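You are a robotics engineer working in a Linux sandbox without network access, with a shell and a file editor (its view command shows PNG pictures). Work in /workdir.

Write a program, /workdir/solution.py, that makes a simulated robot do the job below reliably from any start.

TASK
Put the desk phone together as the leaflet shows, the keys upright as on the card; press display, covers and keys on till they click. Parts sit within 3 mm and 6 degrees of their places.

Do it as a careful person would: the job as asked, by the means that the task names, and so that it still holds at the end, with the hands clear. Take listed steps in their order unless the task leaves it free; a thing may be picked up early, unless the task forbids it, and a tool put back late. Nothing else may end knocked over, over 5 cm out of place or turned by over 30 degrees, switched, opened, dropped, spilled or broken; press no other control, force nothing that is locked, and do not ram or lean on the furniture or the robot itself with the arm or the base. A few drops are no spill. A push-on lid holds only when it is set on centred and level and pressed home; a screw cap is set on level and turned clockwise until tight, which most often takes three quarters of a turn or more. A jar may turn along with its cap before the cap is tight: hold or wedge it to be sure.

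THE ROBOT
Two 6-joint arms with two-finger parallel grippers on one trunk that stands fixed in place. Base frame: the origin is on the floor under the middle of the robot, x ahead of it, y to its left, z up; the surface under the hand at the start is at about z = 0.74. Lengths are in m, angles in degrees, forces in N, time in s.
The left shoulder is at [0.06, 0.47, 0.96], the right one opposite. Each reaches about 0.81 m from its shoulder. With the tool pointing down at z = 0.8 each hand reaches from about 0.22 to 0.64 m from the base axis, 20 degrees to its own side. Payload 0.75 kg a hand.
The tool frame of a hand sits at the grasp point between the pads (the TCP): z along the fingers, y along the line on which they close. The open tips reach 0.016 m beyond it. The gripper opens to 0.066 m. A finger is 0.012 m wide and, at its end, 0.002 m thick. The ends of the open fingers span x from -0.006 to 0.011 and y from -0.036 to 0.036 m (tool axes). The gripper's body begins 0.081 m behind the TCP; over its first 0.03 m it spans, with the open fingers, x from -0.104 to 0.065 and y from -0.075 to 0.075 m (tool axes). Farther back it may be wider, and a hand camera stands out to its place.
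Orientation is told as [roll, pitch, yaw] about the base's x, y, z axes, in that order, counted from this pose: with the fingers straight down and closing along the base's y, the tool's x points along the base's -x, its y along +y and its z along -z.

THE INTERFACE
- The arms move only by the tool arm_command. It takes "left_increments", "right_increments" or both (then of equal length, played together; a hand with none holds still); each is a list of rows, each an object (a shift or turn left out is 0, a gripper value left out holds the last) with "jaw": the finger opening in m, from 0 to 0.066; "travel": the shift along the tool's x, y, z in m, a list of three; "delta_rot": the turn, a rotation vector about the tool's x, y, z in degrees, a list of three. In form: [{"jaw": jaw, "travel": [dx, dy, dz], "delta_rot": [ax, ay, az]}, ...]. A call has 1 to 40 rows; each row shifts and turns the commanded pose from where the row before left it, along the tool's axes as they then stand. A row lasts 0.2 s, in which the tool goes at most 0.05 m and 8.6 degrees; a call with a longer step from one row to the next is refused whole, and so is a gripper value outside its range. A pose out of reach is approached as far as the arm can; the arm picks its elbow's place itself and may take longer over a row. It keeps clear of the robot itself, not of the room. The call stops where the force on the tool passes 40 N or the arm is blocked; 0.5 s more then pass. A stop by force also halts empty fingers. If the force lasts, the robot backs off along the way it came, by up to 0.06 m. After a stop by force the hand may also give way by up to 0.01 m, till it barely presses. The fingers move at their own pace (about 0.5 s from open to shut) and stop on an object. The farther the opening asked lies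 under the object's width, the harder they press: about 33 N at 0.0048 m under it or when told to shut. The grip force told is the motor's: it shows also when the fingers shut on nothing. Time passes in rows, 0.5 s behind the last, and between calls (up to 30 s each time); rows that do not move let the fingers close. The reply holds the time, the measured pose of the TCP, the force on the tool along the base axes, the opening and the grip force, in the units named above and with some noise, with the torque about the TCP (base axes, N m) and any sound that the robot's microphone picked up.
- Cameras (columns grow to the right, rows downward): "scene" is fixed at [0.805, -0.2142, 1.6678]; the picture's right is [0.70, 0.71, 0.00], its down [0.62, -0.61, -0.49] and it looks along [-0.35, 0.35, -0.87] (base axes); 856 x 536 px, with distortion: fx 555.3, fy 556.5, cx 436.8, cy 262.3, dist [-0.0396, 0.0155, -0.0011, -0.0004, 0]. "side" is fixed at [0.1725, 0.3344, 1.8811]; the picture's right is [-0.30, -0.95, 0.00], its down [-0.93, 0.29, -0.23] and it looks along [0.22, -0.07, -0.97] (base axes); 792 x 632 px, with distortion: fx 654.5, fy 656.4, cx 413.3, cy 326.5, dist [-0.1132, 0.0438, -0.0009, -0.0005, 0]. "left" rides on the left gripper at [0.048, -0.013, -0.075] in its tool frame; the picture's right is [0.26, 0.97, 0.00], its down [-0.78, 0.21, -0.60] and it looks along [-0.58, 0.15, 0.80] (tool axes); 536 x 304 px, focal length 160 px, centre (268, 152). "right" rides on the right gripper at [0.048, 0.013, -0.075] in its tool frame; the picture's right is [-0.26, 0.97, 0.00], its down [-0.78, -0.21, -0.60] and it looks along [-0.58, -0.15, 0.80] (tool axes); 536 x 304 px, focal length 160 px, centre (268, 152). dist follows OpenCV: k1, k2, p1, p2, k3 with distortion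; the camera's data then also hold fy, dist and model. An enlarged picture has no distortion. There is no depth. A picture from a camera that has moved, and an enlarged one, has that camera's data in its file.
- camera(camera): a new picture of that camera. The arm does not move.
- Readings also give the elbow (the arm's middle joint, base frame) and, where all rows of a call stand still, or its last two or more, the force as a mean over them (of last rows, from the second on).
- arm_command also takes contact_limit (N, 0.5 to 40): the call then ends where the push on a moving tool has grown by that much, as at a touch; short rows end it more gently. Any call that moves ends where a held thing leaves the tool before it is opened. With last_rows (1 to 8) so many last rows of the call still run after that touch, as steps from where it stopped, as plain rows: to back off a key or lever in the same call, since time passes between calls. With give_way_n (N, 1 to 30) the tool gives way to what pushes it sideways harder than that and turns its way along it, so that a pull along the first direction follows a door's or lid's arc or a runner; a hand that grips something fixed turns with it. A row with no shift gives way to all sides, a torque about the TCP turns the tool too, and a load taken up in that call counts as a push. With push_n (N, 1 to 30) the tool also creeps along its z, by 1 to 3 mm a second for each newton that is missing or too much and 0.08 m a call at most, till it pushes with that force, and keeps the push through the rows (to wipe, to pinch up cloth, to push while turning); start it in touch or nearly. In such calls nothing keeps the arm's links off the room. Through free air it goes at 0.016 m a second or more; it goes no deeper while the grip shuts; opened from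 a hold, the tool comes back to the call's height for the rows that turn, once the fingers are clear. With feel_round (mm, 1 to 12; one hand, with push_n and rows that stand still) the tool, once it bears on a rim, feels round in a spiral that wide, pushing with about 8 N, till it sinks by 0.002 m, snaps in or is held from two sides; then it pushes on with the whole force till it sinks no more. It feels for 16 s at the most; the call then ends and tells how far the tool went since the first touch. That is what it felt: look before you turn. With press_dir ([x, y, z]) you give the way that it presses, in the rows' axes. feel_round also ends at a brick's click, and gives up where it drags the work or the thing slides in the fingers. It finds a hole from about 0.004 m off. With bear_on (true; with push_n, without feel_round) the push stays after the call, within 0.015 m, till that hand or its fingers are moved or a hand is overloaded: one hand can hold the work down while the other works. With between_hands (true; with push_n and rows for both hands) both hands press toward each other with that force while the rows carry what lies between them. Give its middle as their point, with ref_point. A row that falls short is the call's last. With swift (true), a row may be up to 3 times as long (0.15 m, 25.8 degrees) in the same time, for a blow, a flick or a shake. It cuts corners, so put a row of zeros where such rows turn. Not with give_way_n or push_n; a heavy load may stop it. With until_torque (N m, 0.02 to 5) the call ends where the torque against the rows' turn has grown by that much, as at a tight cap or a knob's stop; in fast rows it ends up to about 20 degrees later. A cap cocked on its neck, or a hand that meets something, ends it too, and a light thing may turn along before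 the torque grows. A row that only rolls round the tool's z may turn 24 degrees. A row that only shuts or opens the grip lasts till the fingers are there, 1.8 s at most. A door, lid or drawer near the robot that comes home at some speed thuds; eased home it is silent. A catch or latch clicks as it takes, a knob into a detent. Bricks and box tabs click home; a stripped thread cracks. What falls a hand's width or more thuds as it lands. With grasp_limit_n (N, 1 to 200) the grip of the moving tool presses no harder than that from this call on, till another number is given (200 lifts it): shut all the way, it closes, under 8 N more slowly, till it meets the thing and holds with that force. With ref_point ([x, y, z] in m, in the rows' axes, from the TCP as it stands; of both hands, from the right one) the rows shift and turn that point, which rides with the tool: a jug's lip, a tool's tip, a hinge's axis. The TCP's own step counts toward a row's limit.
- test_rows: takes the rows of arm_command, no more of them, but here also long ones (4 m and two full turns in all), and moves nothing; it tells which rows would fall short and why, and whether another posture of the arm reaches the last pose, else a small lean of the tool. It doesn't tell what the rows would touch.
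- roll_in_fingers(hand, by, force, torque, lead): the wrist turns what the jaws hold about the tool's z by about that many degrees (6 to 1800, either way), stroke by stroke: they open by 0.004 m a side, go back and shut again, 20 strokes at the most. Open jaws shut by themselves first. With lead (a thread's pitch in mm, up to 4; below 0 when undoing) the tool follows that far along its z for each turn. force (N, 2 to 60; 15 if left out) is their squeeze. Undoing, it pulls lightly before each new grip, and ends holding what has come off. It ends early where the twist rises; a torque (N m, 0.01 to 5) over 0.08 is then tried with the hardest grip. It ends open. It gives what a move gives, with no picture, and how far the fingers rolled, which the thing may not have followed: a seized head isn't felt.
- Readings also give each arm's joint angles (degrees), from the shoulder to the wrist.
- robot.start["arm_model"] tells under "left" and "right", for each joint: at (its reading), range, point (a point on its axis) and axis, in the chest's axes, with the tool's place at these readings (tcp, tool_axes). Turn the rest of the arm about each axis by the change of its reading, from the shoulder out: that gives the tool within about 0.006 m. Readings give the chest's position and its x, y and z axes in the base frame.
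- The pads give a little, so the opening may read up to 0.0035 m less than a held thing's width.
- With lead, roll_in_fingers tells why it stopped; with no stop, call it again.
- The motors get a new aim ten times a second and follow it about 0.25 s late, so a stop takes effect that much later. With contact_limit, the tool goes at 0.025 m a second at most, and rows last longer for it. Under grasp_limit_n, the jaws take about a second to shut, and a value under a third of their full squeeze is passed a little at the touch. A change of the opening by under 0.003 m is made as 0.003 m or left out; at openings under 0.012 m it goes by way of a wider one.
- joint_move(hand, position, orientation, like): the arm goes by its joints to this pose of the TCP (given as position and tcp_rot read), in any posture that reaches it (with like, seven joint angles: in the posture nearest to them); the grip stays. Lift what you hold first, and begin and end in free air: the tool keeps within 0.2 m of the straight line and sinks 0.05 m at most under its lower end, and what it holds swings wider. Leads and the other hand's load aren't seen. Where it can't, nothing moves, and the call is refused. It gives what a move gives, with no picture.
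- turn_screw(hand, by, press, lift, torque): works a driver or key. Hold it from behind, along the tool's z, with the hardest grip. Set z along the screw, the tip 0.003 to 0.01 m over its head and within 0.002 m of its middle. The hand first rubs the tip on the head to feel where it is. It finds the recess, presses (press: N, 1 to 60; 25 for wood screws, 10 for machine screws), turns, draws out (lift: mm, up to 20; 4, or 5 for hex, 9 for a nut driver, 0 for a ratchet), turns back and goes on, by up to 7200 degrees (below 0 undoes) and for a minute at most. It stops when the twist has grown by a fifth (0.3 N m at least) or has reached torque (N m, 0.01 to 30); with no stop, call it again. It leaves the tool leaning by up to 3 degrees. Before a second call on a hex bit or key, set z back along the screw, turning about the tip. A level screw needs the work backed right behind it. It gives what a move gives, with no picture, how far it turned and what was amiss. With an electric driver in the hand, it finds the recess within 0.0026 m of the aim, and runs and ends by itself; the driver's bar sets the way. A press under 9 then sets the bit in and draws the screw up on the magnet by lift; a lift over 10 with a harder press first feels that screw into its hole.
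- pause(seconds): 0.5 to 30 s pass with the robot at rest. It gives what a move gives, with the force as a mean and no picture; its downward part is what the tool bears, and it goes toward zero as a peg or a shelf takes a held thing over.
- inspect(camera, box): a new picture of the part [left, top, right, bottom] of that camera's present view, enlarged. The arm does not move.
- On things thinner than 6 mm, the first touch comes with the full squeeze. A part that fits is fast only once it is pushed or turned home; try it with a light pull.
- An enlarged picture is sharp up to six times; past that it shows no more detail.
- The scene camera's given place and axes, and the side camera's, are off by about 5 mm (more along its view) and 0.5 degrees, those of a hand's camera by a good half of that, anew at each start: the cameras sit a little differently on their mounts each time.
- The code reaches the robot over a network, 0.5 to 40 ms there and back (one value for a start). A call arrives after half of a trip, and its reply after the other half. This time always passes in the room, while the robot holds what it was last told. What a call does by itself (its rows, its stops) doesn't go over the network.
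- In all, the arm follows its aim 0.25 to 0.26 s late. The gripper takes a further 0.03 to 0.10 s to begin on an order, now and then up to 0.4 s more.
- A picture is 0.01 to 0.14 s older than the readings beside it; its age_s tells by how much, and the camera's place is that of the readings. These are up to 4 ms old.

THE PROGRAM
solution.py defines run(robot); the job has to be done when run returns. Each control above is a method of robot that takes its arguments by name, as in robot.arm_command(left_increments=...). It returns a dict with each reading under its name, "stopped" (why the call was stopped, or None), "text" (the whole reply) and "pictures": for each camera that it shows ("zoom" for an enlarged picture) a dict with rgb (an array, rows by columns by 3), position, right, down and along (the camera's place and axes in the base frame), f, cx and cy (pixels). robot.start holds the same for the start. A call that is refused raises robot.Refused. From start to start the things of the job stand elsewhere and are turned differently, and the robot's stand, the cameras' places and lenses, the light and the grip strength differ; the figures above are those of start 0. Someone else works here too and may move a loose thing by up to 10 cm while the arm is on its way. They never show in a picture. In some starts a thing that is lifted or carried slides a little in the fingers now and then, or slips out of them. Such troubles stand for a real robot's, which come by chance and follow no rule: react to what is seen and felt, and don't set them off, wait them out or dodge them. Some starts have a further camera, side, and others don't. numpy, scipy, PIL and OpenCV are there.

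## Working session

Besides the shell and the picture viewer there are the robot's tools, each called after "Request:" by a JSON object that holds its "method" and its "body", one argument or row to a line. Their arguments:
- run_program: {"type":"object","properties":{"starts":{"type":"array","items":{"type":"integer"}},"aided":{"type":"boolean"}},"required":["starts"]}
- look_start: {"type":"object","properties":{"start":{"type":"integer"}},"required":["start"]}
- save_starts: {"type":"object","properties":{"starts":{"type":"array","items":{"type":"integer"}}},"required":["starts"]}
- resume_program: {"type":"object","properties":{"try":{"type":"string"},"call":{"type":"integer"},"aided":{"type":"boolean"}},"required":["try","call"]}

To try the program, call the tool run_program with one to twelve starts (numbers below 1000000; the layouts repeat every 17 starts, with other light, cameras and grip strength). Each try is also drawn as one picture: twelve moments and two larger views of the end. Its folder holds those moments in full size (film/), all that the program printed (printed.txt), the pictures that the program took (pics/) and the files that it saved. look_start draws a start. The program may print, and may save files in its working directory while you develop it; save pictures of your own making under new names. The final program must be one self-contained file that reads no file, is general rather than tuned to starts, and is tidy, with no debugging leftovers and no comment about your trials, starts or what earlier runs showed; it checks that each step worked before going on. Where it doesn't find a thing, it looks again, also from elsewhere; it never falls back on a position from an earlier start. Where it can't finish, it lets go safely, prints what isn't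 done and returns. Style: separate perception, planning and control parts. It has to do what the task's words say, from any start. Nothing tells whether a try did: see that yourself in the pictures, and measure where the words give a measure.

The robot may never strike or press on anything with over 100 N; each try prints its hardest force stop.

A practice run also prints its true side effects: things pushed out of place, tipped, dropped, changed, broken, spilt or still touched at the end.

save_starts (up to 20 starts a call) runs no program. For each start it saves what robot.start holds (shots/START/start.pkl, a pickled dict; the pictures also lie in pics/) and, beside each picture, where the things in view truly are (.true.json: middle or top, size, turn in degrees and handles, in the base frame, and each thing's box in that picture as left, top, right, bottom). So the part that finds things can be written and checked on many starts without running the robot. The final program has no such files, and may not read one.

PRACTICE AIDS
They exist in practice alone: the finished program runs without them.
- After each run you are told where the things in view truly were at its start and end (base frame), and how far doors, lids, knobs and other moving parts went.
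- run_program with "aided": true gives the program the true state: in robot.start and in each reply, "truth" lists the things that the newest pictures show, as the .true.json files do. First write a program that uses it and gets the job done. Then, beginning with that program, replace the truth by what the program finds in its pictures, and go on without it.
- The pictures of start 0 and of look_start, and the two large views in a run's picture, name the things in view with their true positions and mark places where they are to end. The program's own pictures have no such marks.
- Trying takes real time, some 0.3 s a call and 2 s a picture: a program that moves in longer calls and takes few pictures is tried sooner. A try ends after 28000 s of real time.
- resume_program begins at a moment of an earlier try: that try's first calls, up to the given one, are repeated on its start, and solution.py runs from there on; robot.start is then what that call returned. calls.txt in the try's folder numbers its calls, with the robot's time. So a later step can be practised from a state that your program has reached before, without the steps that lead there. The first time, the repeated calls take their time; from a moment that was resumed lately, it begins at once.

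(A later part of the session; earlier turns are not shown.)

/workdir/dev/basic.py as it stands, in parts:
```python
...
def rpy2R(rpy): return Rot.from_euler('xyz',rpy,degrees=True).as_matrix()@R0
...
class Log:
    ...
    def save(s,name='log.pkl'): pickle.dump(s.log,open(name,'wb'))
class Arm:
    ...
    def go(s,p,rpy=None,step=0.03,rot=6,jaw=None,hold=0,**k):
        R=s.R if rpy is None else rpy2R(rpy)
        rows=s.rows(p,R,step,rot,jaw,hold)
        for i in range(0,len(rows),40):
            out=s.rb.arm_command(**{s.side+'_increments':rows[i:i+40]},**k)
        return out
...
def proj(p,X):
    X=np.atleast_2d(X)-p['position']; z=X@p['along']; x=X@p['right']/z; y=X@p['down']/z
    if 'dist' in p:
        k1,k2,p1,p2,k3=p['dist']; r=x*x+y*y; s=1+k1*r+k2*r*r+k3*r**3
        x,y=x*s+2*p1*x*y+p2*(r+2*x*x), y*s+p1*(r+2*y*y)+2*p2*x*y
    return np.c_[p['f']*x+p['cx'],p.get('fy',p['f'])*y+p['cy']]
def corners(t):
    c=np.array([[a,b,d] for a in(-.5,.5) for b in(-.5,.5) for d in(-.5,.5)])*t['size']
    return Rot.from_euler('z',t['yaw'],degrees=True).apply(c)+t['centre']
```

View /workdir/view/rect.jpg

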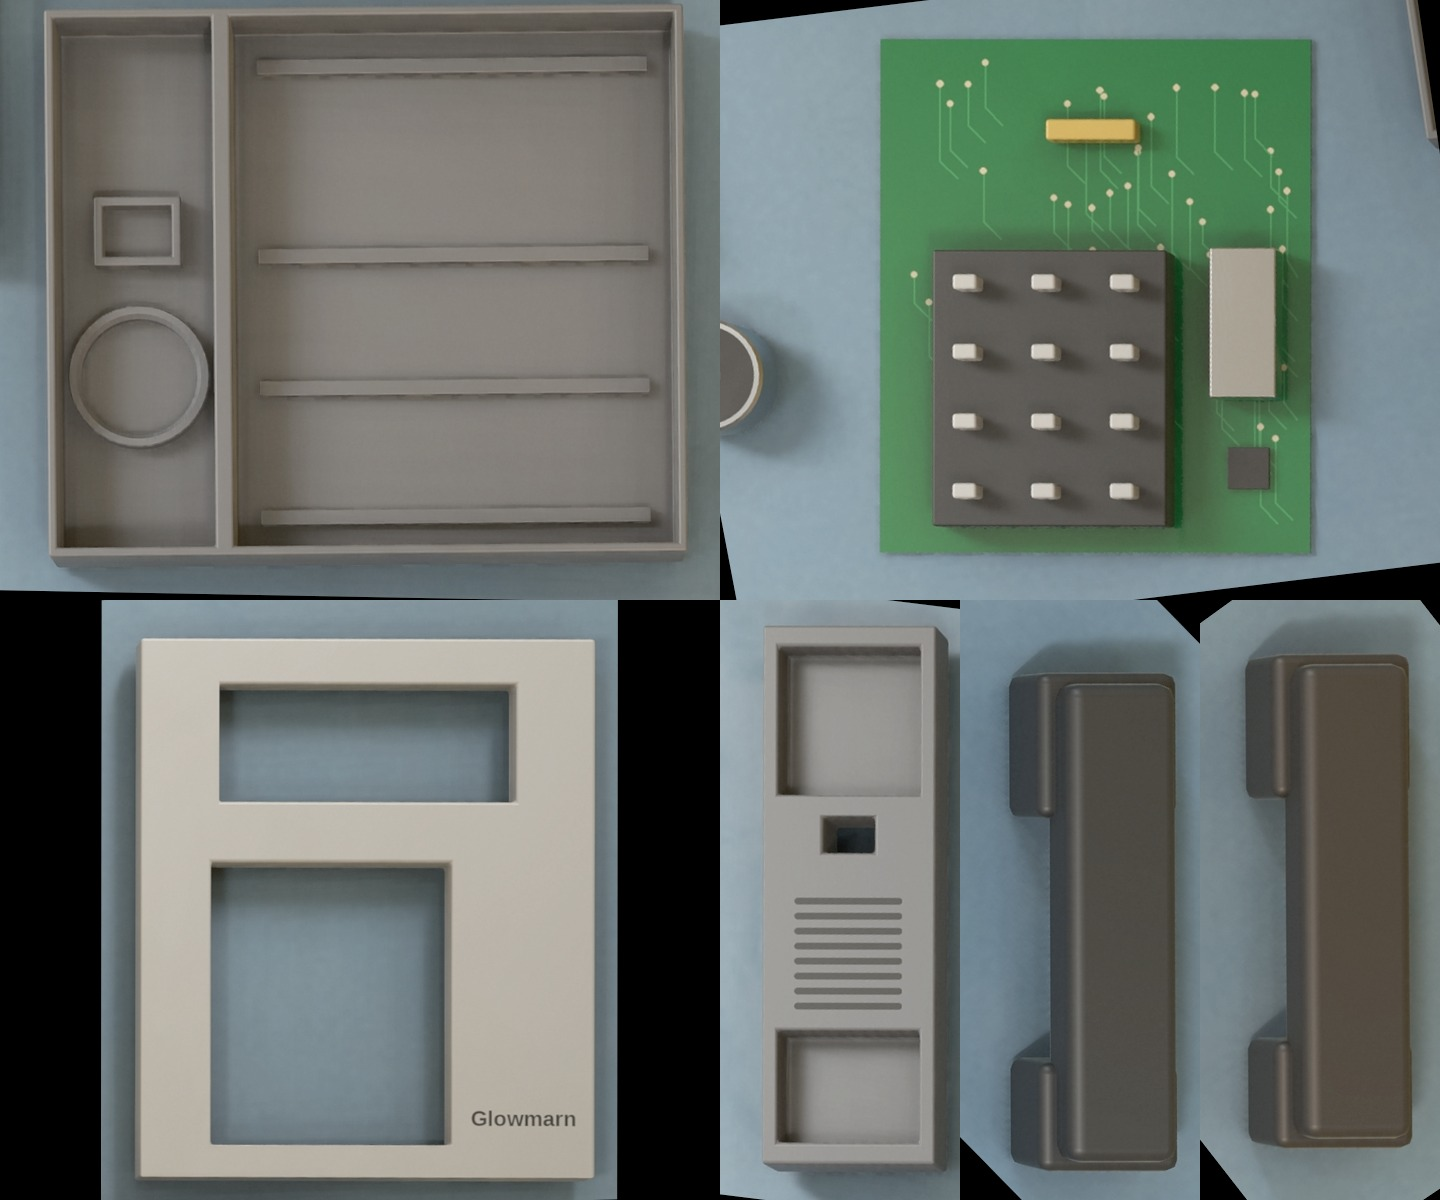

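```bash
cd /workdir; mkdir -p src; cat > src/a_geometry.py <<'EOF'
"""Assembles the desk phone: board, plunger, speaker, display, covers, keys and handset.

Lengths are in millimetres, angles in radians unless a name says degrees; poses are 4 x 4
matrices. The file has five parts: geometry, part models, perception, control, planning.
"""
import itertools
from dataclasses import dataclass, field

import cv2
import numpy as np
from scipy.optimize import linear_sum_assignment
from scipy.spatial.transform import Rotation

# ======================================================================================
# Geometry
# ======================================================================================

DEG = np.pi / 180
UP = np.array([0.0, 0.0, 1.0])
FINGERS_DOWN = np.diag([-1.0, 1.0, -1.0])


def rot(vector):
    return cv2.Rodrigues(np.asarray(vector, float))[0]


def rot_vector(matrix):
    return Rotation.from_matrix(matrix[:3, :3]).as_rotvec()


def rot_y(angle):
    c, s = np.cos(angle), np.sin(angle)
    return np.array([[c, 0, s], [0, 1, 0], [-s, 0, c]])


def rot_z(angle):
    c, s = np.cos(angle), np.sin(angle)
    return np.array([[c, -s, 0], [s, c, 0], [0, 0, 1]])


def pose(place=(0, 0, 0), turn=None):
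    result = np.eye(4)
    result[:3, 3] = place
    if turn is not None:
        result[:3, :3] = turn
    return result


def flat_pose(x, y, z, yaw):
    return pose((x, y, z), rot_z(yaw))


def inverse(frame):
    return pose(-frame[:3, 3] @ frame[:3, :3], frame[:3, :3].T)


def carry(frame, points):
    return np.asarray(points, float) @ frame[:3, :3].T + frame[:3, 3]


def shifted(frame, offset):
    return pose(frame[:3, 3] + offset, frame[:3, :3])


def turned_about(point, vector):
    turn = rot(vector)
    return pose(point - turn @ point, turn)


def yaw_of(frame):
    return np.arctan2(frame[1, 0] - frame[0, 1], frame[0, 0] + frame[1, 1])


def tilt_of(frame):
    return np.arccos(np.clip(frame[2, 2], -1, 1))


def wrap(angle):
    return (angle + np.pi) % (2 * np.pi) - np.pi


def norm(vector):
    return np.linalg.norm(vector, axis=-1)


def unit(vector):
    return vector / np.maximum(norm(vector), 1e-9)[..., None]


def gap_between(a, b):
    """Distance and angle from one pose to another."""
    return norm(a[:3, 3] - b[:3, 3]), norm(rot_vector(a[:3, :3].T @ b[:3, :3]))


class Kinematics:
    """One arm: waist, shoulder, elbow and a wrist whose three axes meet."""

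    UPPER, FORE, HAND = 305.9, 300.0, 199.7
    LOWEST = np.array([-175, -92.7, -9.3, -175, -105, -175]) * DEG
    HIGHEST = np.array([175, 81.3, 166.7, 175, 126, 175]) * DEG

    def __init__(self, shoulder):
        self.shoulder = np.asarray(shoulder, float)

    def tool(self, q):
        upper = rot_z(q[0]) @ rot_y(q[1])
        fore = upper @ rot_y(q[2])
        hand = fore @ rot_z(q[3]) @ rot_y(q[4]) @ rot_z(q[5])
        reach = self.UPPER * upper[:, 2] + self.FORE * fore[:, 2] + self.HAND * hand[:, 2]
        return pose(self.shoulder + reach, hand)

    def joints(self, tool):
        """Joint angles with the elbow up; beyond reach, those of the stretched arm."""
        x, y, z = tool[:3, 3] - self.HAND * tool[:3, 2] - self.shoulder
        span = np.sqrt(x * x + y * y + z * z)
        slope = np.arctan2(np.hypot(x, y), z)

        def corner(near, far):
            return np.arccos(np.clip((near**2 + span**2 - far**2) / (2 * near * span), -1, 1))

        waist = np.arctan2(y, x)
        upper = slope - corner(self.UPPER, self.FORE)
        fore = slope + corner(self.FORE, self.UPPER)
        w = (rot_z(waist) @ rot_y(fore)).T @ tool[:3, :3]
        return np.array([waist, upper, fore - upper, np.arctan2(w[1, 2], w[0, 2]),
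                         np.arccos(np.clip(w[2, 2], -1, 1)), np.arctan2(w[2, 1], -w[2, 0])])

    def span(self, tool):
        return norm(tool[:3, 3] - self.HAND * tool[:3, 2] - self.shoulder)
EOF
cat > dev/lag.py <<'EOF'
import sys; sys.path[:0]=['dev','src']
from a_geometry import *
import pickle
from basic import rpy2R
log=pickle.load(open('runs/003_start13/log.pkl','rb'))
d=pickle.load(open('shots/13/start.pkl','rb'))
K=Kinematics([60,470,960])
rd=lambda o:pose(np.array(o['left_position'])*1000,rpy2R(o['left_tcp_rot']))
C=rd(d)
np.set_printoptions(precision=2,suppress=True,linewidth=200)
for i,(n,k,o,p,t) in enumerate(log):
    for r in k.get('left_increments',[]):
        C=C@pose(np.array(r['travel'])*1000,rot(np.array(r.get('delta_rot',[0,0,0]))*DEG))
    q=K.joints(rd(o)); qc=K.joints(C)
    if i<6 or i%2==0: print(i,q/DEG,(qc-q)/DEG, o['left_joint angles'] if i<3 else '')
EOF
python3 dev/lag.py
```

```text
0 [-23.44  31.84  87.48   0.09  61.26 -23.38] [-0.11  0.71 -0.43 -0.09 -0.86 -0.17] [23.5, 20.6, 0.0, 98.7, -0.1, 61.3, 23.3]
1 [-23.5   32.16  87.21   0.13  61.11 -23.46] [-0.06  0.38 -0.17 -0.13 -0.7  -0.09] [23.5, 21.0, 0.0, 98.4, -0.1, 61.2, 23.4]
2 [-23.51  32.2   87.14   0.13  61.15 -23.47] [-0.04  0.35 -0.09 -0.13 -0.75 -0.08] [23.5, 21.0, 0.0, 98.4, -0.1, 61.2, 23.4]
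3 [-23.51  32.22  87.07   0.13  61.19 -23.47] [-0.04  0.32 -0.02 -0.13 -0.79 -0.08] 
4 [-23.51  32.35  86.89   0.07  61.12 -23.44] [ 0.01  0.35 -0.09 -0.07 -0.62 -0.06] 
5 [-23.52  32.46  86.68   0.12  61.12 -23.48] [ 0.08  0.39 -0.13 -0.12 -0.52  0.03] 
6 [-23.54  32.49  86.62   0.16  61.07 -23.52] [ 0.15  0.51 -0.31 -0.16 -0.37  0.13] 
8 [-23.49  32.96  85.99   0.1   61.08 -23.44] [ 0.2   0.33 -0.18 -0.1  -0.2   0.15] 
10 [-23.39  33.24  85.63   0.06  61.26 -23.32] [ 0.21  0.36 -0.3  -0.06 -0.19  0.13] 
12 [-23.37  33.42  85.37   0.1   61.24 -23.42] [ 0.19  0.18 -0.05 -0.1  -0.17  0.24] 
14 [-23.36  33.45  85.32   0.1   61.26 -23.41] [ 0.08 -0.16  0.5  -0.1  -0.38  0.13] 
16 [-23.38  33.5   85.79   0.18  61.1  -23.37] [-0.01 -0.51  0.52 -0.18 -0.41 -0.02] 
18 [-23.41  33.48  86.33   0.19  60.81 -23.51] [-0.09 -0.79  0.48 -0.19 -0.31  0.01] 
20 [-23.49  33.44  86.75   0.21  60.65 -23.59] [-0.12 -1.05  0.54 -0.21 -0.34 -0.02] 
22 [-23.61  33.41  87.34   0.17  60.41 -23.69] [-0.11 -1.31  0.43 -0.17 -0.28 -0.03] 
24 [-23.72  33.41  87.47   0.23  60.4  -23.83] [ 0.01 -1.31  0.3  -0.23 -0.28  0.11] 
26 [-23.7   33.34  87.54   0.17  60.27 -23.78] [ 0.1  -0.94 -0.25 -0.17  0.04  0.18] 
28 [-23.72  33.34  87.44   0.17  60.38 -23.8 ] [ 0.29 -0.85 -0.29 -0.17 -0.01  0.37] 
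30 [-23.47  33.28  87.44   0.22  60.34 -23.58] [ 0.29 -0.93 -0.08 -0.22 -0.06  0.4 ] 
32 [-23.21  33.31  87.4    0.23  60.36 -23.32] [ 0.28 -1.08  0.17 -0.23 -0.15  0.39] 
34 [-23.    33.27  87.42   0.23  60.38 -23.11] [ 0.32 -1.17  0.36 -0.23 -0.25  0.43] 
36 [-22.81  33.21  87.56   0.24  60.29 -22.93] [ 0.13 -1.11  0.21 -0.24 -0.17  0.24] 
38 [-22.84  33.19  87.55   0.23  60.32 -22.95] [-0.09 -0.96  0.02 -0.23 -0.12  0.02] 
40 [-23.17  33.16  87.48   0.23  60.42 -23.18] [-0.01 -0.81 -0.12 -0.23 -0.14 -0.  ] 
42 [-23.35  33.15  87.48   0.27  60.34 -23.38] [-0.08 -0.67 -0.33 -0.27  0.02 -0.05] 
44 [-23.55  33.14  87.38   0.21  60.32 -23.55] [-0.13 -0.53 -0.44 -0.21  0.13 -0.13] 
46 [-23.87  33.16  87.18   0.25  60.42 -23.89] [-0.06 -0.41 -0.45 -0.25  0.11 -0.04] 
48 [-24.    33.13  87.04   0.23  60.36 -24.01] [ 0.08 -0.39 -0.31 -0.23  0.17  0.09] 
50 [-23.93  33.13  86.99   0.23  60.4  -24.05] [ 0.26 -0.52 -0.05 -0.23  0.04  0.37] 
52 [-23.79  33.1   86.98   0.24  60.45 -23.9 ] [ 0.24 -0.64 -0.01 -0.24  0.12  0.35] 
54 [-23.78  33.14  86.9    0.25  60.71 -23.9 ] [ 0.23 -0.87 -0.06 -0.25  0.18  0.35] 
56 [-23.75  33.09  86.92   0.21  61.06 -23.85] [ 0.2  -1.   -0.23 -0.21  0.16  0.3 ] 
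58 [-23.75  33.05  86.92   0.27  61.23 -23.87] [ 0.2  -1.14 -0.37 -0.27  0.31  0.32] 
60 [-23.75  33.04  86.83   0.27  61.33 -23.97] [ 0.2  -1.13 -0.28 -0.27  0.2   0.42] 
62 [-23.75  33.04  86.78   0.16  61.34 -23.92] [ 0.2  -0.95 -0.09 -0.16 -0.12  0.37] 
64 [-23.73  32.96  86.82   0.26  61.19 -23.96] [ 0.18 -0.68  0.01 -0.26 -0.3   0.4 ] 
66 [-23.76  32.95  86.85   0.29  60.86 -24.  ] [ 0.21 -0.5   0.13 -0.29 -0.29  0.45] 
68 [-23.77  32.92  86.9    0.28  60.61 -24.  ] [ 0.21 -0.28  0.21 -0.28 -0.37  0.45] 
70 [-23.7   32.92  86.92   0.21  60.24 -23.9 ] [ 0.15 -0.09  0.32 -0.21 -0.31  0.35] 
72 [-23.74  32.95  87.03   0.26  60.01 -23.97] [ 0.19 -0.12  0.21 -0.26 -0.09  0.42] 
74 [-23.74  32.92  87.1    0.26  59.97 -23.97] [ 0.19 -0.28  0.01 -0.26  0.27  0.42] 
```

```bash
cd /workdir; cat > solution.py <<'EOF'
import sys; sys.path.insert(0,'/workdir/dev')
from basic import *
def run(robot):
    rb=Log(robot); L=Arm(rb,'left'); R=Arm(rb,'right')
    th={t['name']:t for t in robot.start['truth']}
    shots=[]
    def zoom(cam,p,pts,pad=4):
        H,W=p['rgb'].shape[:2]
        uv=proj(p,pts); a=uv.min(0)-pad; b=uv.max(0)+pad
        box=[int(max(0,a[0])),int(max(0,a[1])),int(min(W,b[0])),int(min(H,b[1]))]
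        return rb.inspect(camera=cam,box=box)['pictures']['zoom']
    def rd(): return {k:v for k,v in rb.last.items() if k not in('pictures','text','truth')}
    R.go([0.3,-0.3,1.0],[0,0,0]); L.go([0.3,0.6,1.0],[0,0,0])
    for cam in('scene','side'):
        th.update({t['name']:t for t in rb.camera(camera=cam)['truth']})
    R.go([0.33,-0.28,0.86],[0,0,0])
    for g in (0.066,0.05,0.036,0.02,0.008,0.0):
        R.go(R.p,jaw=g,hold=3)
        p=rb.camera(camera='right')['pictures']['right']; shots.append(('finger','right',rd(),p,None))
        z=rb.inspect(camera='right',box=[188,80,348,170])['pictures']['zoom']; shots.append(('fingerz','right',rd(),z,None))
        if g in(0.066,0.02):
            for cam in('scene','side'):
                c=np.array(rb.last['right_position'])+[0,0,0.07]
                try: shots.append(('gripper',cam,rd(),zoom(cam,robot.start['pictures'][cam],corners({'size':[.2,.16,.2],'yaw':0,'centre':c})),None))
                except robot.Refused: pass
    R.go([0.3,-0.4,1.0],[0,0,0],jaw=0.066)
    def view(n,yaw,h=0.075,rp=(0,0),dz=(0,0)):
        t=th[n]; c=np.array(t['centre'])
        L.go([c[0]+dz[0],c[1]+dz[1],0.74+h],[rp[0],rp[1],yaw],step=0.04,rot=8,hold=3)
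        p=rb.camera(camera='left')['pictures']['left']; shots.append((n,'left',rd(),p,t))
        if max(t['size'])<0.1 or h>0.1:
            shots.append((n,'leftz',rd(),zoom('left',p,corners(t),18),t))
    def lift(): L.go([L.p[0],L.p[1],0.9],step=0.04)
    for yaw in (0,50,100,0,-60,-120,-60): view('circuit board',yaw,0.08)
    view('circuit board',0,0.08,(20,0)); view('circuit board',0,0.08,(-20,0)); view('circuit board',0,0.08,(0,-25)); view('circuit board',0,0.15)
    for yaw in (0,-60,60): view('cradle cover',yaw,0.09)
    for yaw in (60,0,-60): view('keypad cover',yaw,0.1,dz=(-0.04,0))
    for yaw in (-120,-60,0,60,110): view('phone tub',yaw,0.1)
    view('phone tub',0,0.1,(0,-25)); view('phone tub',0,0.16)
    for n in ['phone speaker','phone display','hook plunger','eight keycap','star keycap','five keycap','pound keycap']:
        c=th[n]['centre']
        if np.hypot(c[0]-.06,c[1]-.47)<0.59:
            lift(); L.go([c[0],c[1],0.9],[0,0,-30],step=0.04,rot=8)
            view(n,-30,0.075); view(n,-80,0.075)
    lift()
    pickle.dump(shots,open('shots.pkl','wb')); rb.save()
EOF
```

```text
(no output)
```

Request:
{"method": "run_program", "body": {
  "starts": [13,2,8,4],
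  "aided": true
}}

```text
start 13: the program ran to its end; ended at 121 s after 119 calls; force stops 0; side effects: none; picture: runs/005_start13/film.png
truly, at the start (base frame, m): phone tub middle [0.51, 0.315, 0.752], turned -88.0 degrees; circuit board middle [0.401, 0.529, 0.751], turned -85.0 degrees; phone speaker middle [0.344, 0.343, 0.748], turned 102.0 degrees; hook plunger middle [0.644, 0.43, 0.757], turned -80.0 degrees; spare handset middle [0.545, -0.104, 0.758], turned -36.0 degrees; phone display middle [0.407, -0.019, 0.75], turned -47.0 degrees; cradle cover middle [0.388, 0.717, 0.749], turned -136.0 degrees; keypad cover middle [0.597, 0.566, 0.746], turned -4.0 degrees; eight keycap middle [0.492, 0.174, 0.747], turned -92.0 degrees; star keycap middle [0.376, 0.124, 0.747], turned -164.0 degrees; three keycap middle [0.616, 0.157, 0.747], turned 0.0 degrees; five keycap middle [0.364, 0.262, 0.747], turned -122.0 degrees; pound keycap middle [0.525, 0.026, 0.747], turned 109.0 degrees; one keycap middle [0.571, 0.095, 0.747], turned 114.0 degrees; seven keycap middle [0.308, 0.108, 0.747], turned -59.0 degrees; zero keycap middle [0.67, 0.356, 0.747], turned -148.0 degrees
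truly, at the end (base frame, m): phone tub middle [0.51, 0.315, 0.752], turned -88.0 degrees; circuit board middle [0.401, 0.529, 0.751], turned -85.0 degrees; phone speaker middle [0.344, 0.343, 0.748], turned 102.0 degrees; hook plunger middle [0.644, 0.43, 0.757], turned -80.0 degrees; spare handset middle [0.545, -0.104, 0.758], turned -36.0 degrees; phone display middle [0.407, -0.019, 0.75], turned -47.0 degrees; cradle cover middle [0.388, 0.717, 0.749], turned -136.0 degrees; keypad cover middle [0.597, 0.566, 0.746], turned -4.0 degrees; eight keycap middle [0.492, 0.174, 0.747], turned -92.0 degrees; star keycap middle [0.376, 0.124, 0.747], turned -164.0 degrees; three keycap middle [0.616, 0.157, 0.747], turned 0.0 degrees; five keycap middle [0.364, 0.262, 0.747], turned -122.0 degrees; pound keycap middle [0.525, 0.026, 0.747], turned 109.0 degrees; one keycap middle [0.571, 0.095, 0.747], turned 114.0 degrees; seven keycap middle [0.308, 0.108, 0.747], turned -59.0 degrees; zero keycap middle [0.67, 0.356, 0.747], turned -148.0 degrees

start 2: the program ran to its end; ended at 116 s after 111 calls; force stops 0; side effects: none; picture: runs/005_start2/film.png
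truly, at the start (base frame, m): phone tub middle [0.501, 0.171, 0.752], turned -89.0 degrees; circuit board middle [0.374, 0.394, 0.751], turned -97.0 degrees; phone speaker middle [0.362, 0.522, 0.748], turned -126.0 degrees; hook plunger middle [0.611, -0.052, 0.757], turned 150.0 degrees; spare handset middle [0.627, -0.194, 0.758], turned -38.0 degrees; phone display middle [0.354, 0.061, 0.75], turned -92.0 degrees; cradle cover middle [0.499, 0.577, 0.749], turned -83.0 degrees; keypad cover middle [0.586, 0.388, 0.746], turned 0.0 degrees; eight keycap middle [0.39, -0.212, 0.747], turned -165.0 degrees; star keycap middle [0.4, 0.034, 0.747], turned -168.0 degrees; three keycap middle [0.31, -0.067, 0.747], turned -54.0 degrees; five keycap middle [0.401, -0.004, 0.747], turned 163.0 degrees; pound keycap middle [0.361, -0.05, 0.747], turned 125.0 degrees; one keycap middle [0.535, 0.009, 0.747], turned -95.0 degrees; seven keycap middle [0.569, -0.047, 0.747], turned 47.0 degrees; zero keycap middle [0.385, -0.103, 0.747], turned -88.0 degrees
truly, at the end (base frame, m): phone tub middle [0.501, 0.171, 0.752], turned -89.0 degrees; circuit board middle [0.374, 0.394, 0.751], turned -97.0 degrees; phone speaker middle [0.362, 0.522, 0.748], turned -126.0 degrees; hook plunger middle [0.611, -0.052, 0.757], turned 150.0 degrees; spare handset middle [0.627, -0.194, 0.758], turned -38.0 degrees; phone display middle [0.354, 0.061, 0.75], turned -92.0 degrees; cradle cover middle [0.499, 0.577, 0.749], turned -83.0 degrees; keypad cover middle [0.586, 0.388, 0.746], turned 0.0 degrees; eight keycap middle [0.39, -0.212, 0.747], turned -165.0 degrees; star keycap middle [0.4, 0.034, 0.747], turned -168.0 degrees; three keycap middle [0.31, -0.067, 0.747],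 turned -54.0 degrees; five keycap middle [0.401, -0.004, 0.747], turned 163.0 degrees; pound keycap middle [0.361, -0.05, 0.747], turned 125.0 degrees; one keycap middle [0.535, 0.009, 0.747], turned -95.0 degrees; seven keycap middle [0.569, -0.047, 0.747], turned 47.0 degrees; zero keycap middle [0.385, -0.103, 0.747], turned -88.0 degrees

start 8: the program ran to its end; ended at 113 s after 111 calls; force stops 0; side effects: none; picture: runs/005_start8/film.png
truly, at the start (base frame, m): phone tub middle [0.502, 0.171, 0.752], turned -90.0 degrees; circuit board middle [0.393, 0.404, 0.751], turned -89.0 degrees; phone speaker middle [0.316, 0.284, 0.748], turned 6.0 degrees; hook plunger middle [0.682, 0.08, 0.757], turned 43.0 degrees; spare handset middle [0.434, -0.233, 0.758], turned -90.0 degrees; phone display middle [0.343, 0.097, 0.75], turned -96.0 degrees; cradle cover middle [0.434, 0.618, 0.749], turned 103.0 degrees; keypad cover middle [0.617, 0.414, 0.746], turned -171.0 degrees; eight keycap middle [0.307, 0.224, 0.747], turned -167.0 degrees; star keycap middle [0.289, 0.003, 0.747], turned 113.0 degrees; three keycap middle [0.668, 0.151, 0.747], turned 176.0 degrees; five keycap middle [0.559, -0.079, 0.747], turned -38.0 degrees; pound keycap middle [0.354, -0.091, 0.747], turned -65.0 degrees; one keycap middle [0.638, 0.06, 0.747], turned 36.0 degrees; seven keycap middle [0.395, -0.019, 0.747], turned -116.0 degrees; zero keycap middle [0.375, 0.218, 0.747], turned 90.0 degrees
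truly, at the end (base frame, m): phone tub middle [0.502, 0.171, 0.752], turned -90.0 degrees; circuit board middle [0.393, 0.404, 0.751], turned -89.0 degrees; phone speaker middle [0.316, 0.284, 0.748], turned 6.0 degrees; hook plunger middle [0.682, 0.08, 0.757], turned 43.0 degrees; spare handset middle [0.434, -0.233, 0.758], turned -90.0 degrees; phone display middle [0.343, 0.097, 0.75], turned -96.0 degrees; cradle cover middle [0.434, 0.618, 0.749], turned 103.0 degrees; keypad cover middle [0.617, 0.414, 0.746], turned -171.0 degrees; eight keycap middle [0.307, 0.224, 0.747], turned -167.0 degrees; star keycap middle [0.289, 0.003, 0.747], turned 113.0 degrees; three keycap middle [0.668, 0.151, 0.747], turned 176.0 degrees; five keycap middle [0.559, -0.079, 0.747], turned -38.0 degrees; pound keycap middle [0.354, -0.091, 0.747], turned -65.0 degrees; one keycap middle [0.638, 0.06, 0.747], turned 36.0 degrees; seven keycap middle [0.395, -0.019, 0.747], turned -116.0 degrees; zero keycap middle [0.375, 0.218, 0.747], turned 90.0 degrees

start 4: the program ran to its end; ended at 128 s after 127 calls; force stops 0; side effects: none; picture: runs/005_start4/film.png
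truly, at the start (base frame, m): phone tub middle [0.436, 0.286, 0.752], turned 2.0 degrees; circuit board middle [0.337, 0.49, 0.751], turned -97.0 degrees; phone speaker middle [0.283, 0.33, 0.748], turned 14.0 degrees; hook plunger middle [0.264, 0.248, 0.757], turned 64.0 degrees; spare handset middle [0.571, 0.003, 0.758], turned -4.0 degrees; phone display middle [0.271, 0.148, 0.75], turned -96.0 degrees; cradle cover middle [0.339, 0.711, 0.749], turned 173.0 degrees; keypad cover middle [0.562, 0.583, 0.746], turned 0.0 degrees; eight keycap middle [0.51, -0.03, 0.747], turned 26.0 degrees; star keycap middle [0.511, 0.435, 0.747], turned -4.0 degrees; three keycap middle [0.44, 0.049, 0.747], turned -78.0 degrees; five keycap middle [0.305, -0.015, 0.747], turned -144.0 degrees; pound keycap middle [0.493, 0.12, 0.747], turned -21.0 degrees; one keycap middle [0.592, 0.154, 0.747], turned -132.0 degrees; seven keycap middle [0.438, -0.004, 0.747], turned 178.0 degrees; zero keycap middle [0.617, 0.297, 0.747], turned 47.0 degrees
truly, at the end (base frame, m): phone tub middle [0.436, 0.286, 0.752], turned 2.0 degrees; circuit board middle [0.337, 0.49, 0.751], turned -97.0 degrees; phone speaker middle [0.283, 0.33, 0.748], turned 14.0 degrees; hook plunger middle [0.264, 0.248, 0.757], turned 64.0 degrees; spare handset middle [0.571, 0.003, 0.758], turned -4.0 degrees; phone display middle [0.271, 0.148, 0.75], turned -96.0 degrees; cradle cover middle [0.339, 0.711, 0.749], turned 173.0 degrees; keypad cover middle [0.562, 0.583, 0.746], turned 0.0 degrees; eight keycap middle [0.51, -0.03, 0.747], turned 26.0 degrees; star keycap middle [0.511, 0.435, 0.747], turned -4.0 degrees; three keycap middle [0.44, 0.049, 0.747], turned -78.0 degrees; five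 keycap middle [0.305, -0.015, 0.747], turned -144.0 degrees; pound keycap middle [0.493, 0.12, 0.747], turned -21.0 degrees; one keycap middle [0.592, 0.154, 0.747], turned -132.0 degrees; seven keycap middle [0.438, -0.004, 0.747], turned 178.0 degrees; zero keycap middle [0.617, 0.297, 0.747], turned 47.0 degrees
```

```bash
cd /workdir; cat > dev/m2.py <<'EOF'
import pickle, numpy as np, cv2
S=pickle.load(open('runs/005_start8/shots.pkl','rb'))
def g(im): return (255*(im[:,:,::-1]/255.)**0.7).astype(np.uint8)
def grid(ims,n):
    while len(ims)%n: ims.append(np.zeros_like(ims[0]))
    return np.vstack([np.hstack(ims[i:i+n]) for i in range(0,len(ims),n)])
f=[g(s[3]['rgb']) for s in S if s[0]=='finger']; z=[g(s[3]['rgb']) for s in S if s[0]=='fingerz']
cv2.imwrite('view/f.jpg',grid([f[0],f[3],f[5],z[0],z[3],z[5]]+[g(s[3]['rgb']) for s in S if s[1]=='left'][0:24:3]+[g(s[3]['rgb']) for s in S if s[1]=='leftz'][-1:],3),[1,92])
print([s[2]['right_finger_gap'] for s in S if s[0]=='finger'])
G=[]
for st in (8,2):
  G+=[cv2.resize(g(s[3]['rgb']),(800,int(800*s[3]['rgb'].shape[0]/s[3]['rgb'].shape[1])))[:502] for s in pickle.load(open(f'runs/005_start{st}/shots.pkl','rb')) if s[0]=='gripper' and s[1]=='scene']
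cv2.imwrite('view/g.jpg',grid(G,2),[1,90])
EOF
python3 dev/m2.py
```

```text
[0.066, 0.05, 0.036, 0.0201, 0.0082, 0.0]
```

View /workdir/view/f.jpg

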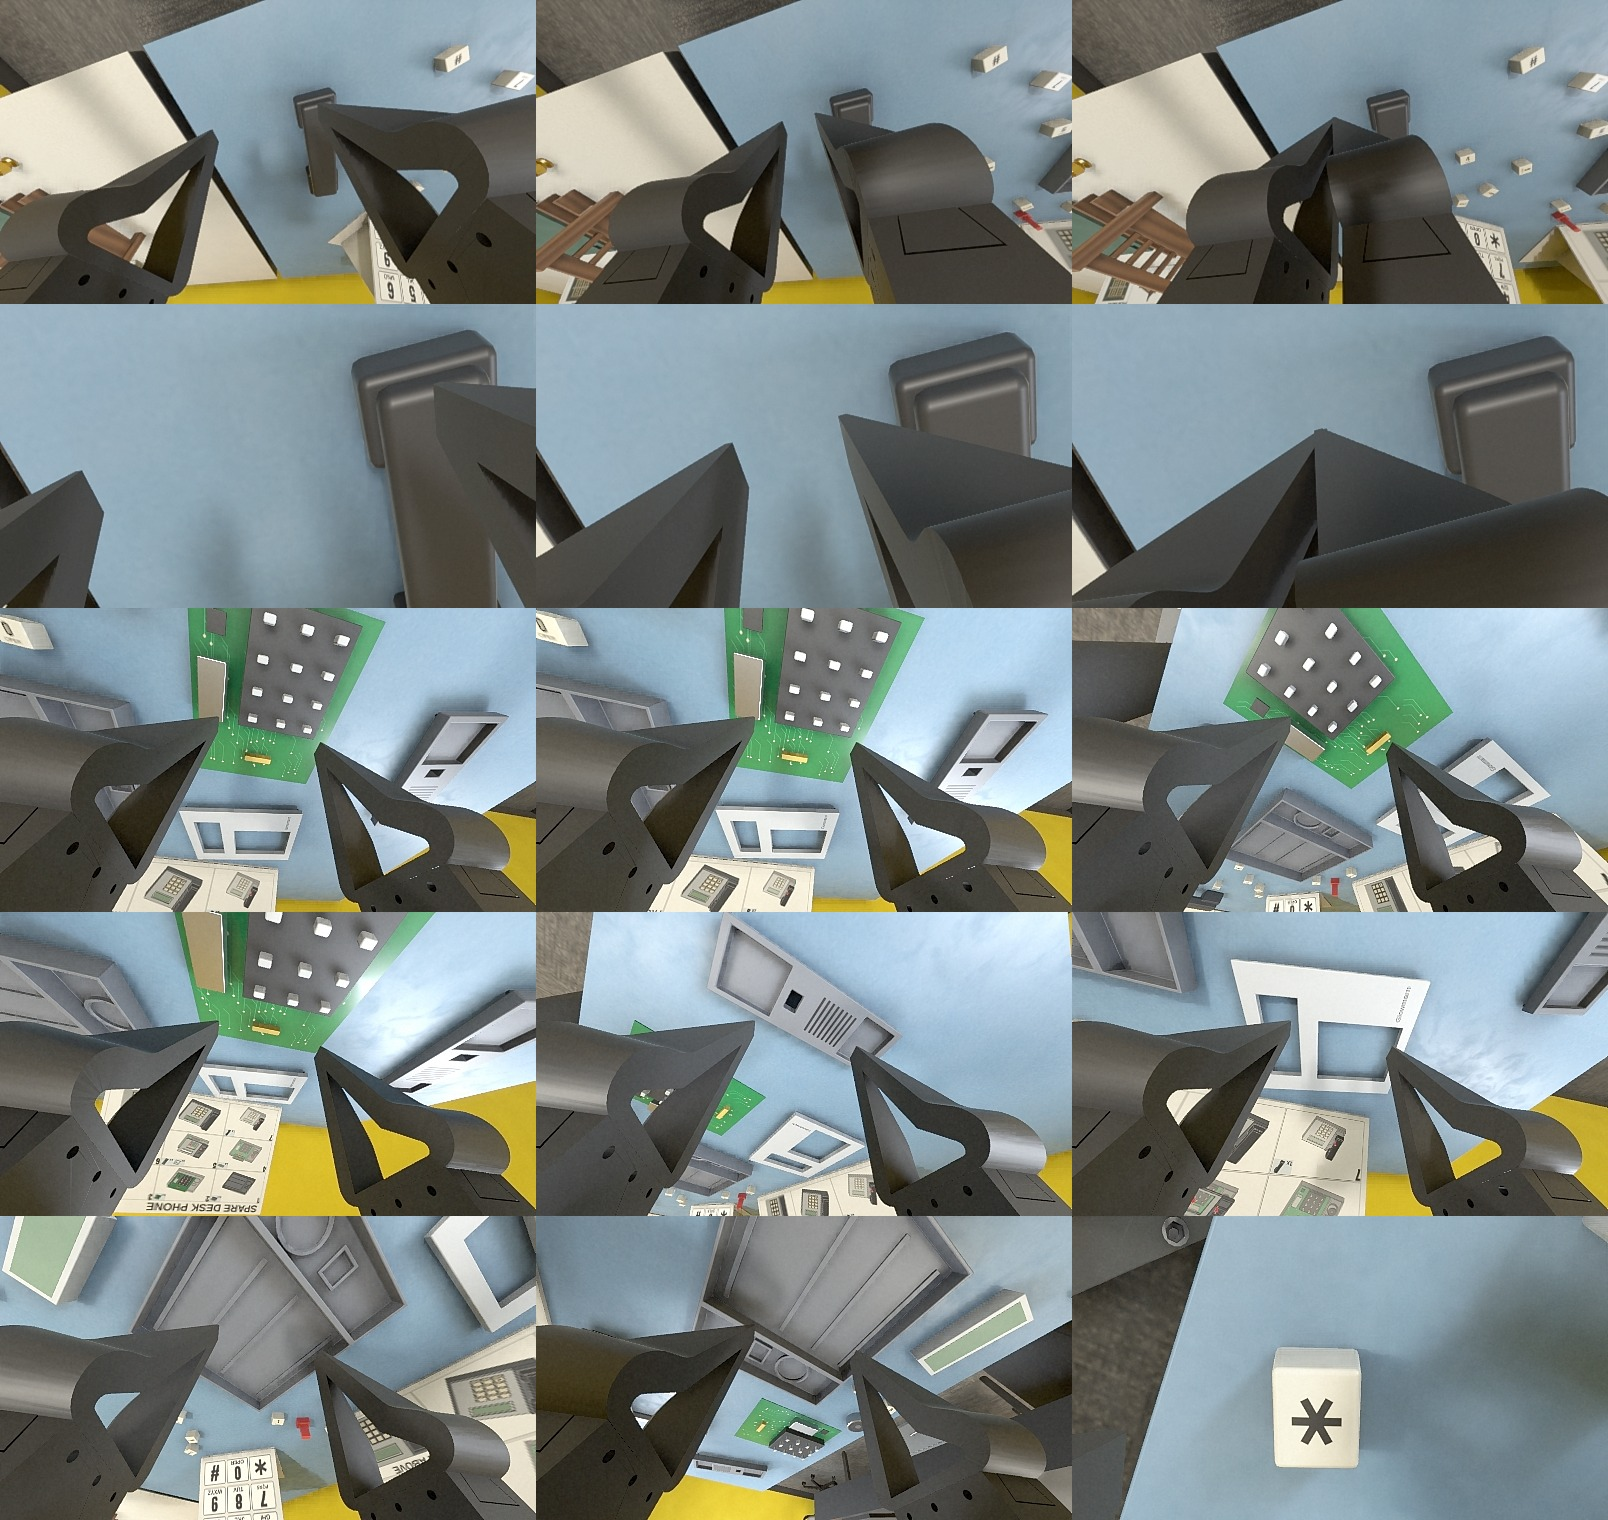

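```bash
cd /workdir; cat > dev/m3.py <<'EOF'
import pickle, numpy as np, cv2
def g(im): return (255*(im[:,:,::-1]/255.)**0.6).astype(np.uint8)
G=[]
for st in (13,8,2,4):
  for s in pickle.load(open(f'runs/005_start{st}/shots.pkl','rb')):
    if s[0]=='gripper' and s[2]['right_finger_gap']>0.05:
        im=g(s[3]['rgb']); k=min(500/im.shape[1],380/im.shape[0]); im=cv2.resize(im,None,fx=k,fy=k,interpolation=cv2.INTER_AREA); o=np.zeros((380,500,3),np.uint8); o[:im.shape[0],:im.shape[1]]=im; G.append(o)
while len(G)%4: G.append(np.zeros_like(G[0]))
cv2.imwrite('view/g.jpg',np.vstack([np.hstack(G[i:i+4]) for i in range(0,len(G),4)]),[1,90])
EOF
python3 dev/m3.py
```

```text
(no output)
```

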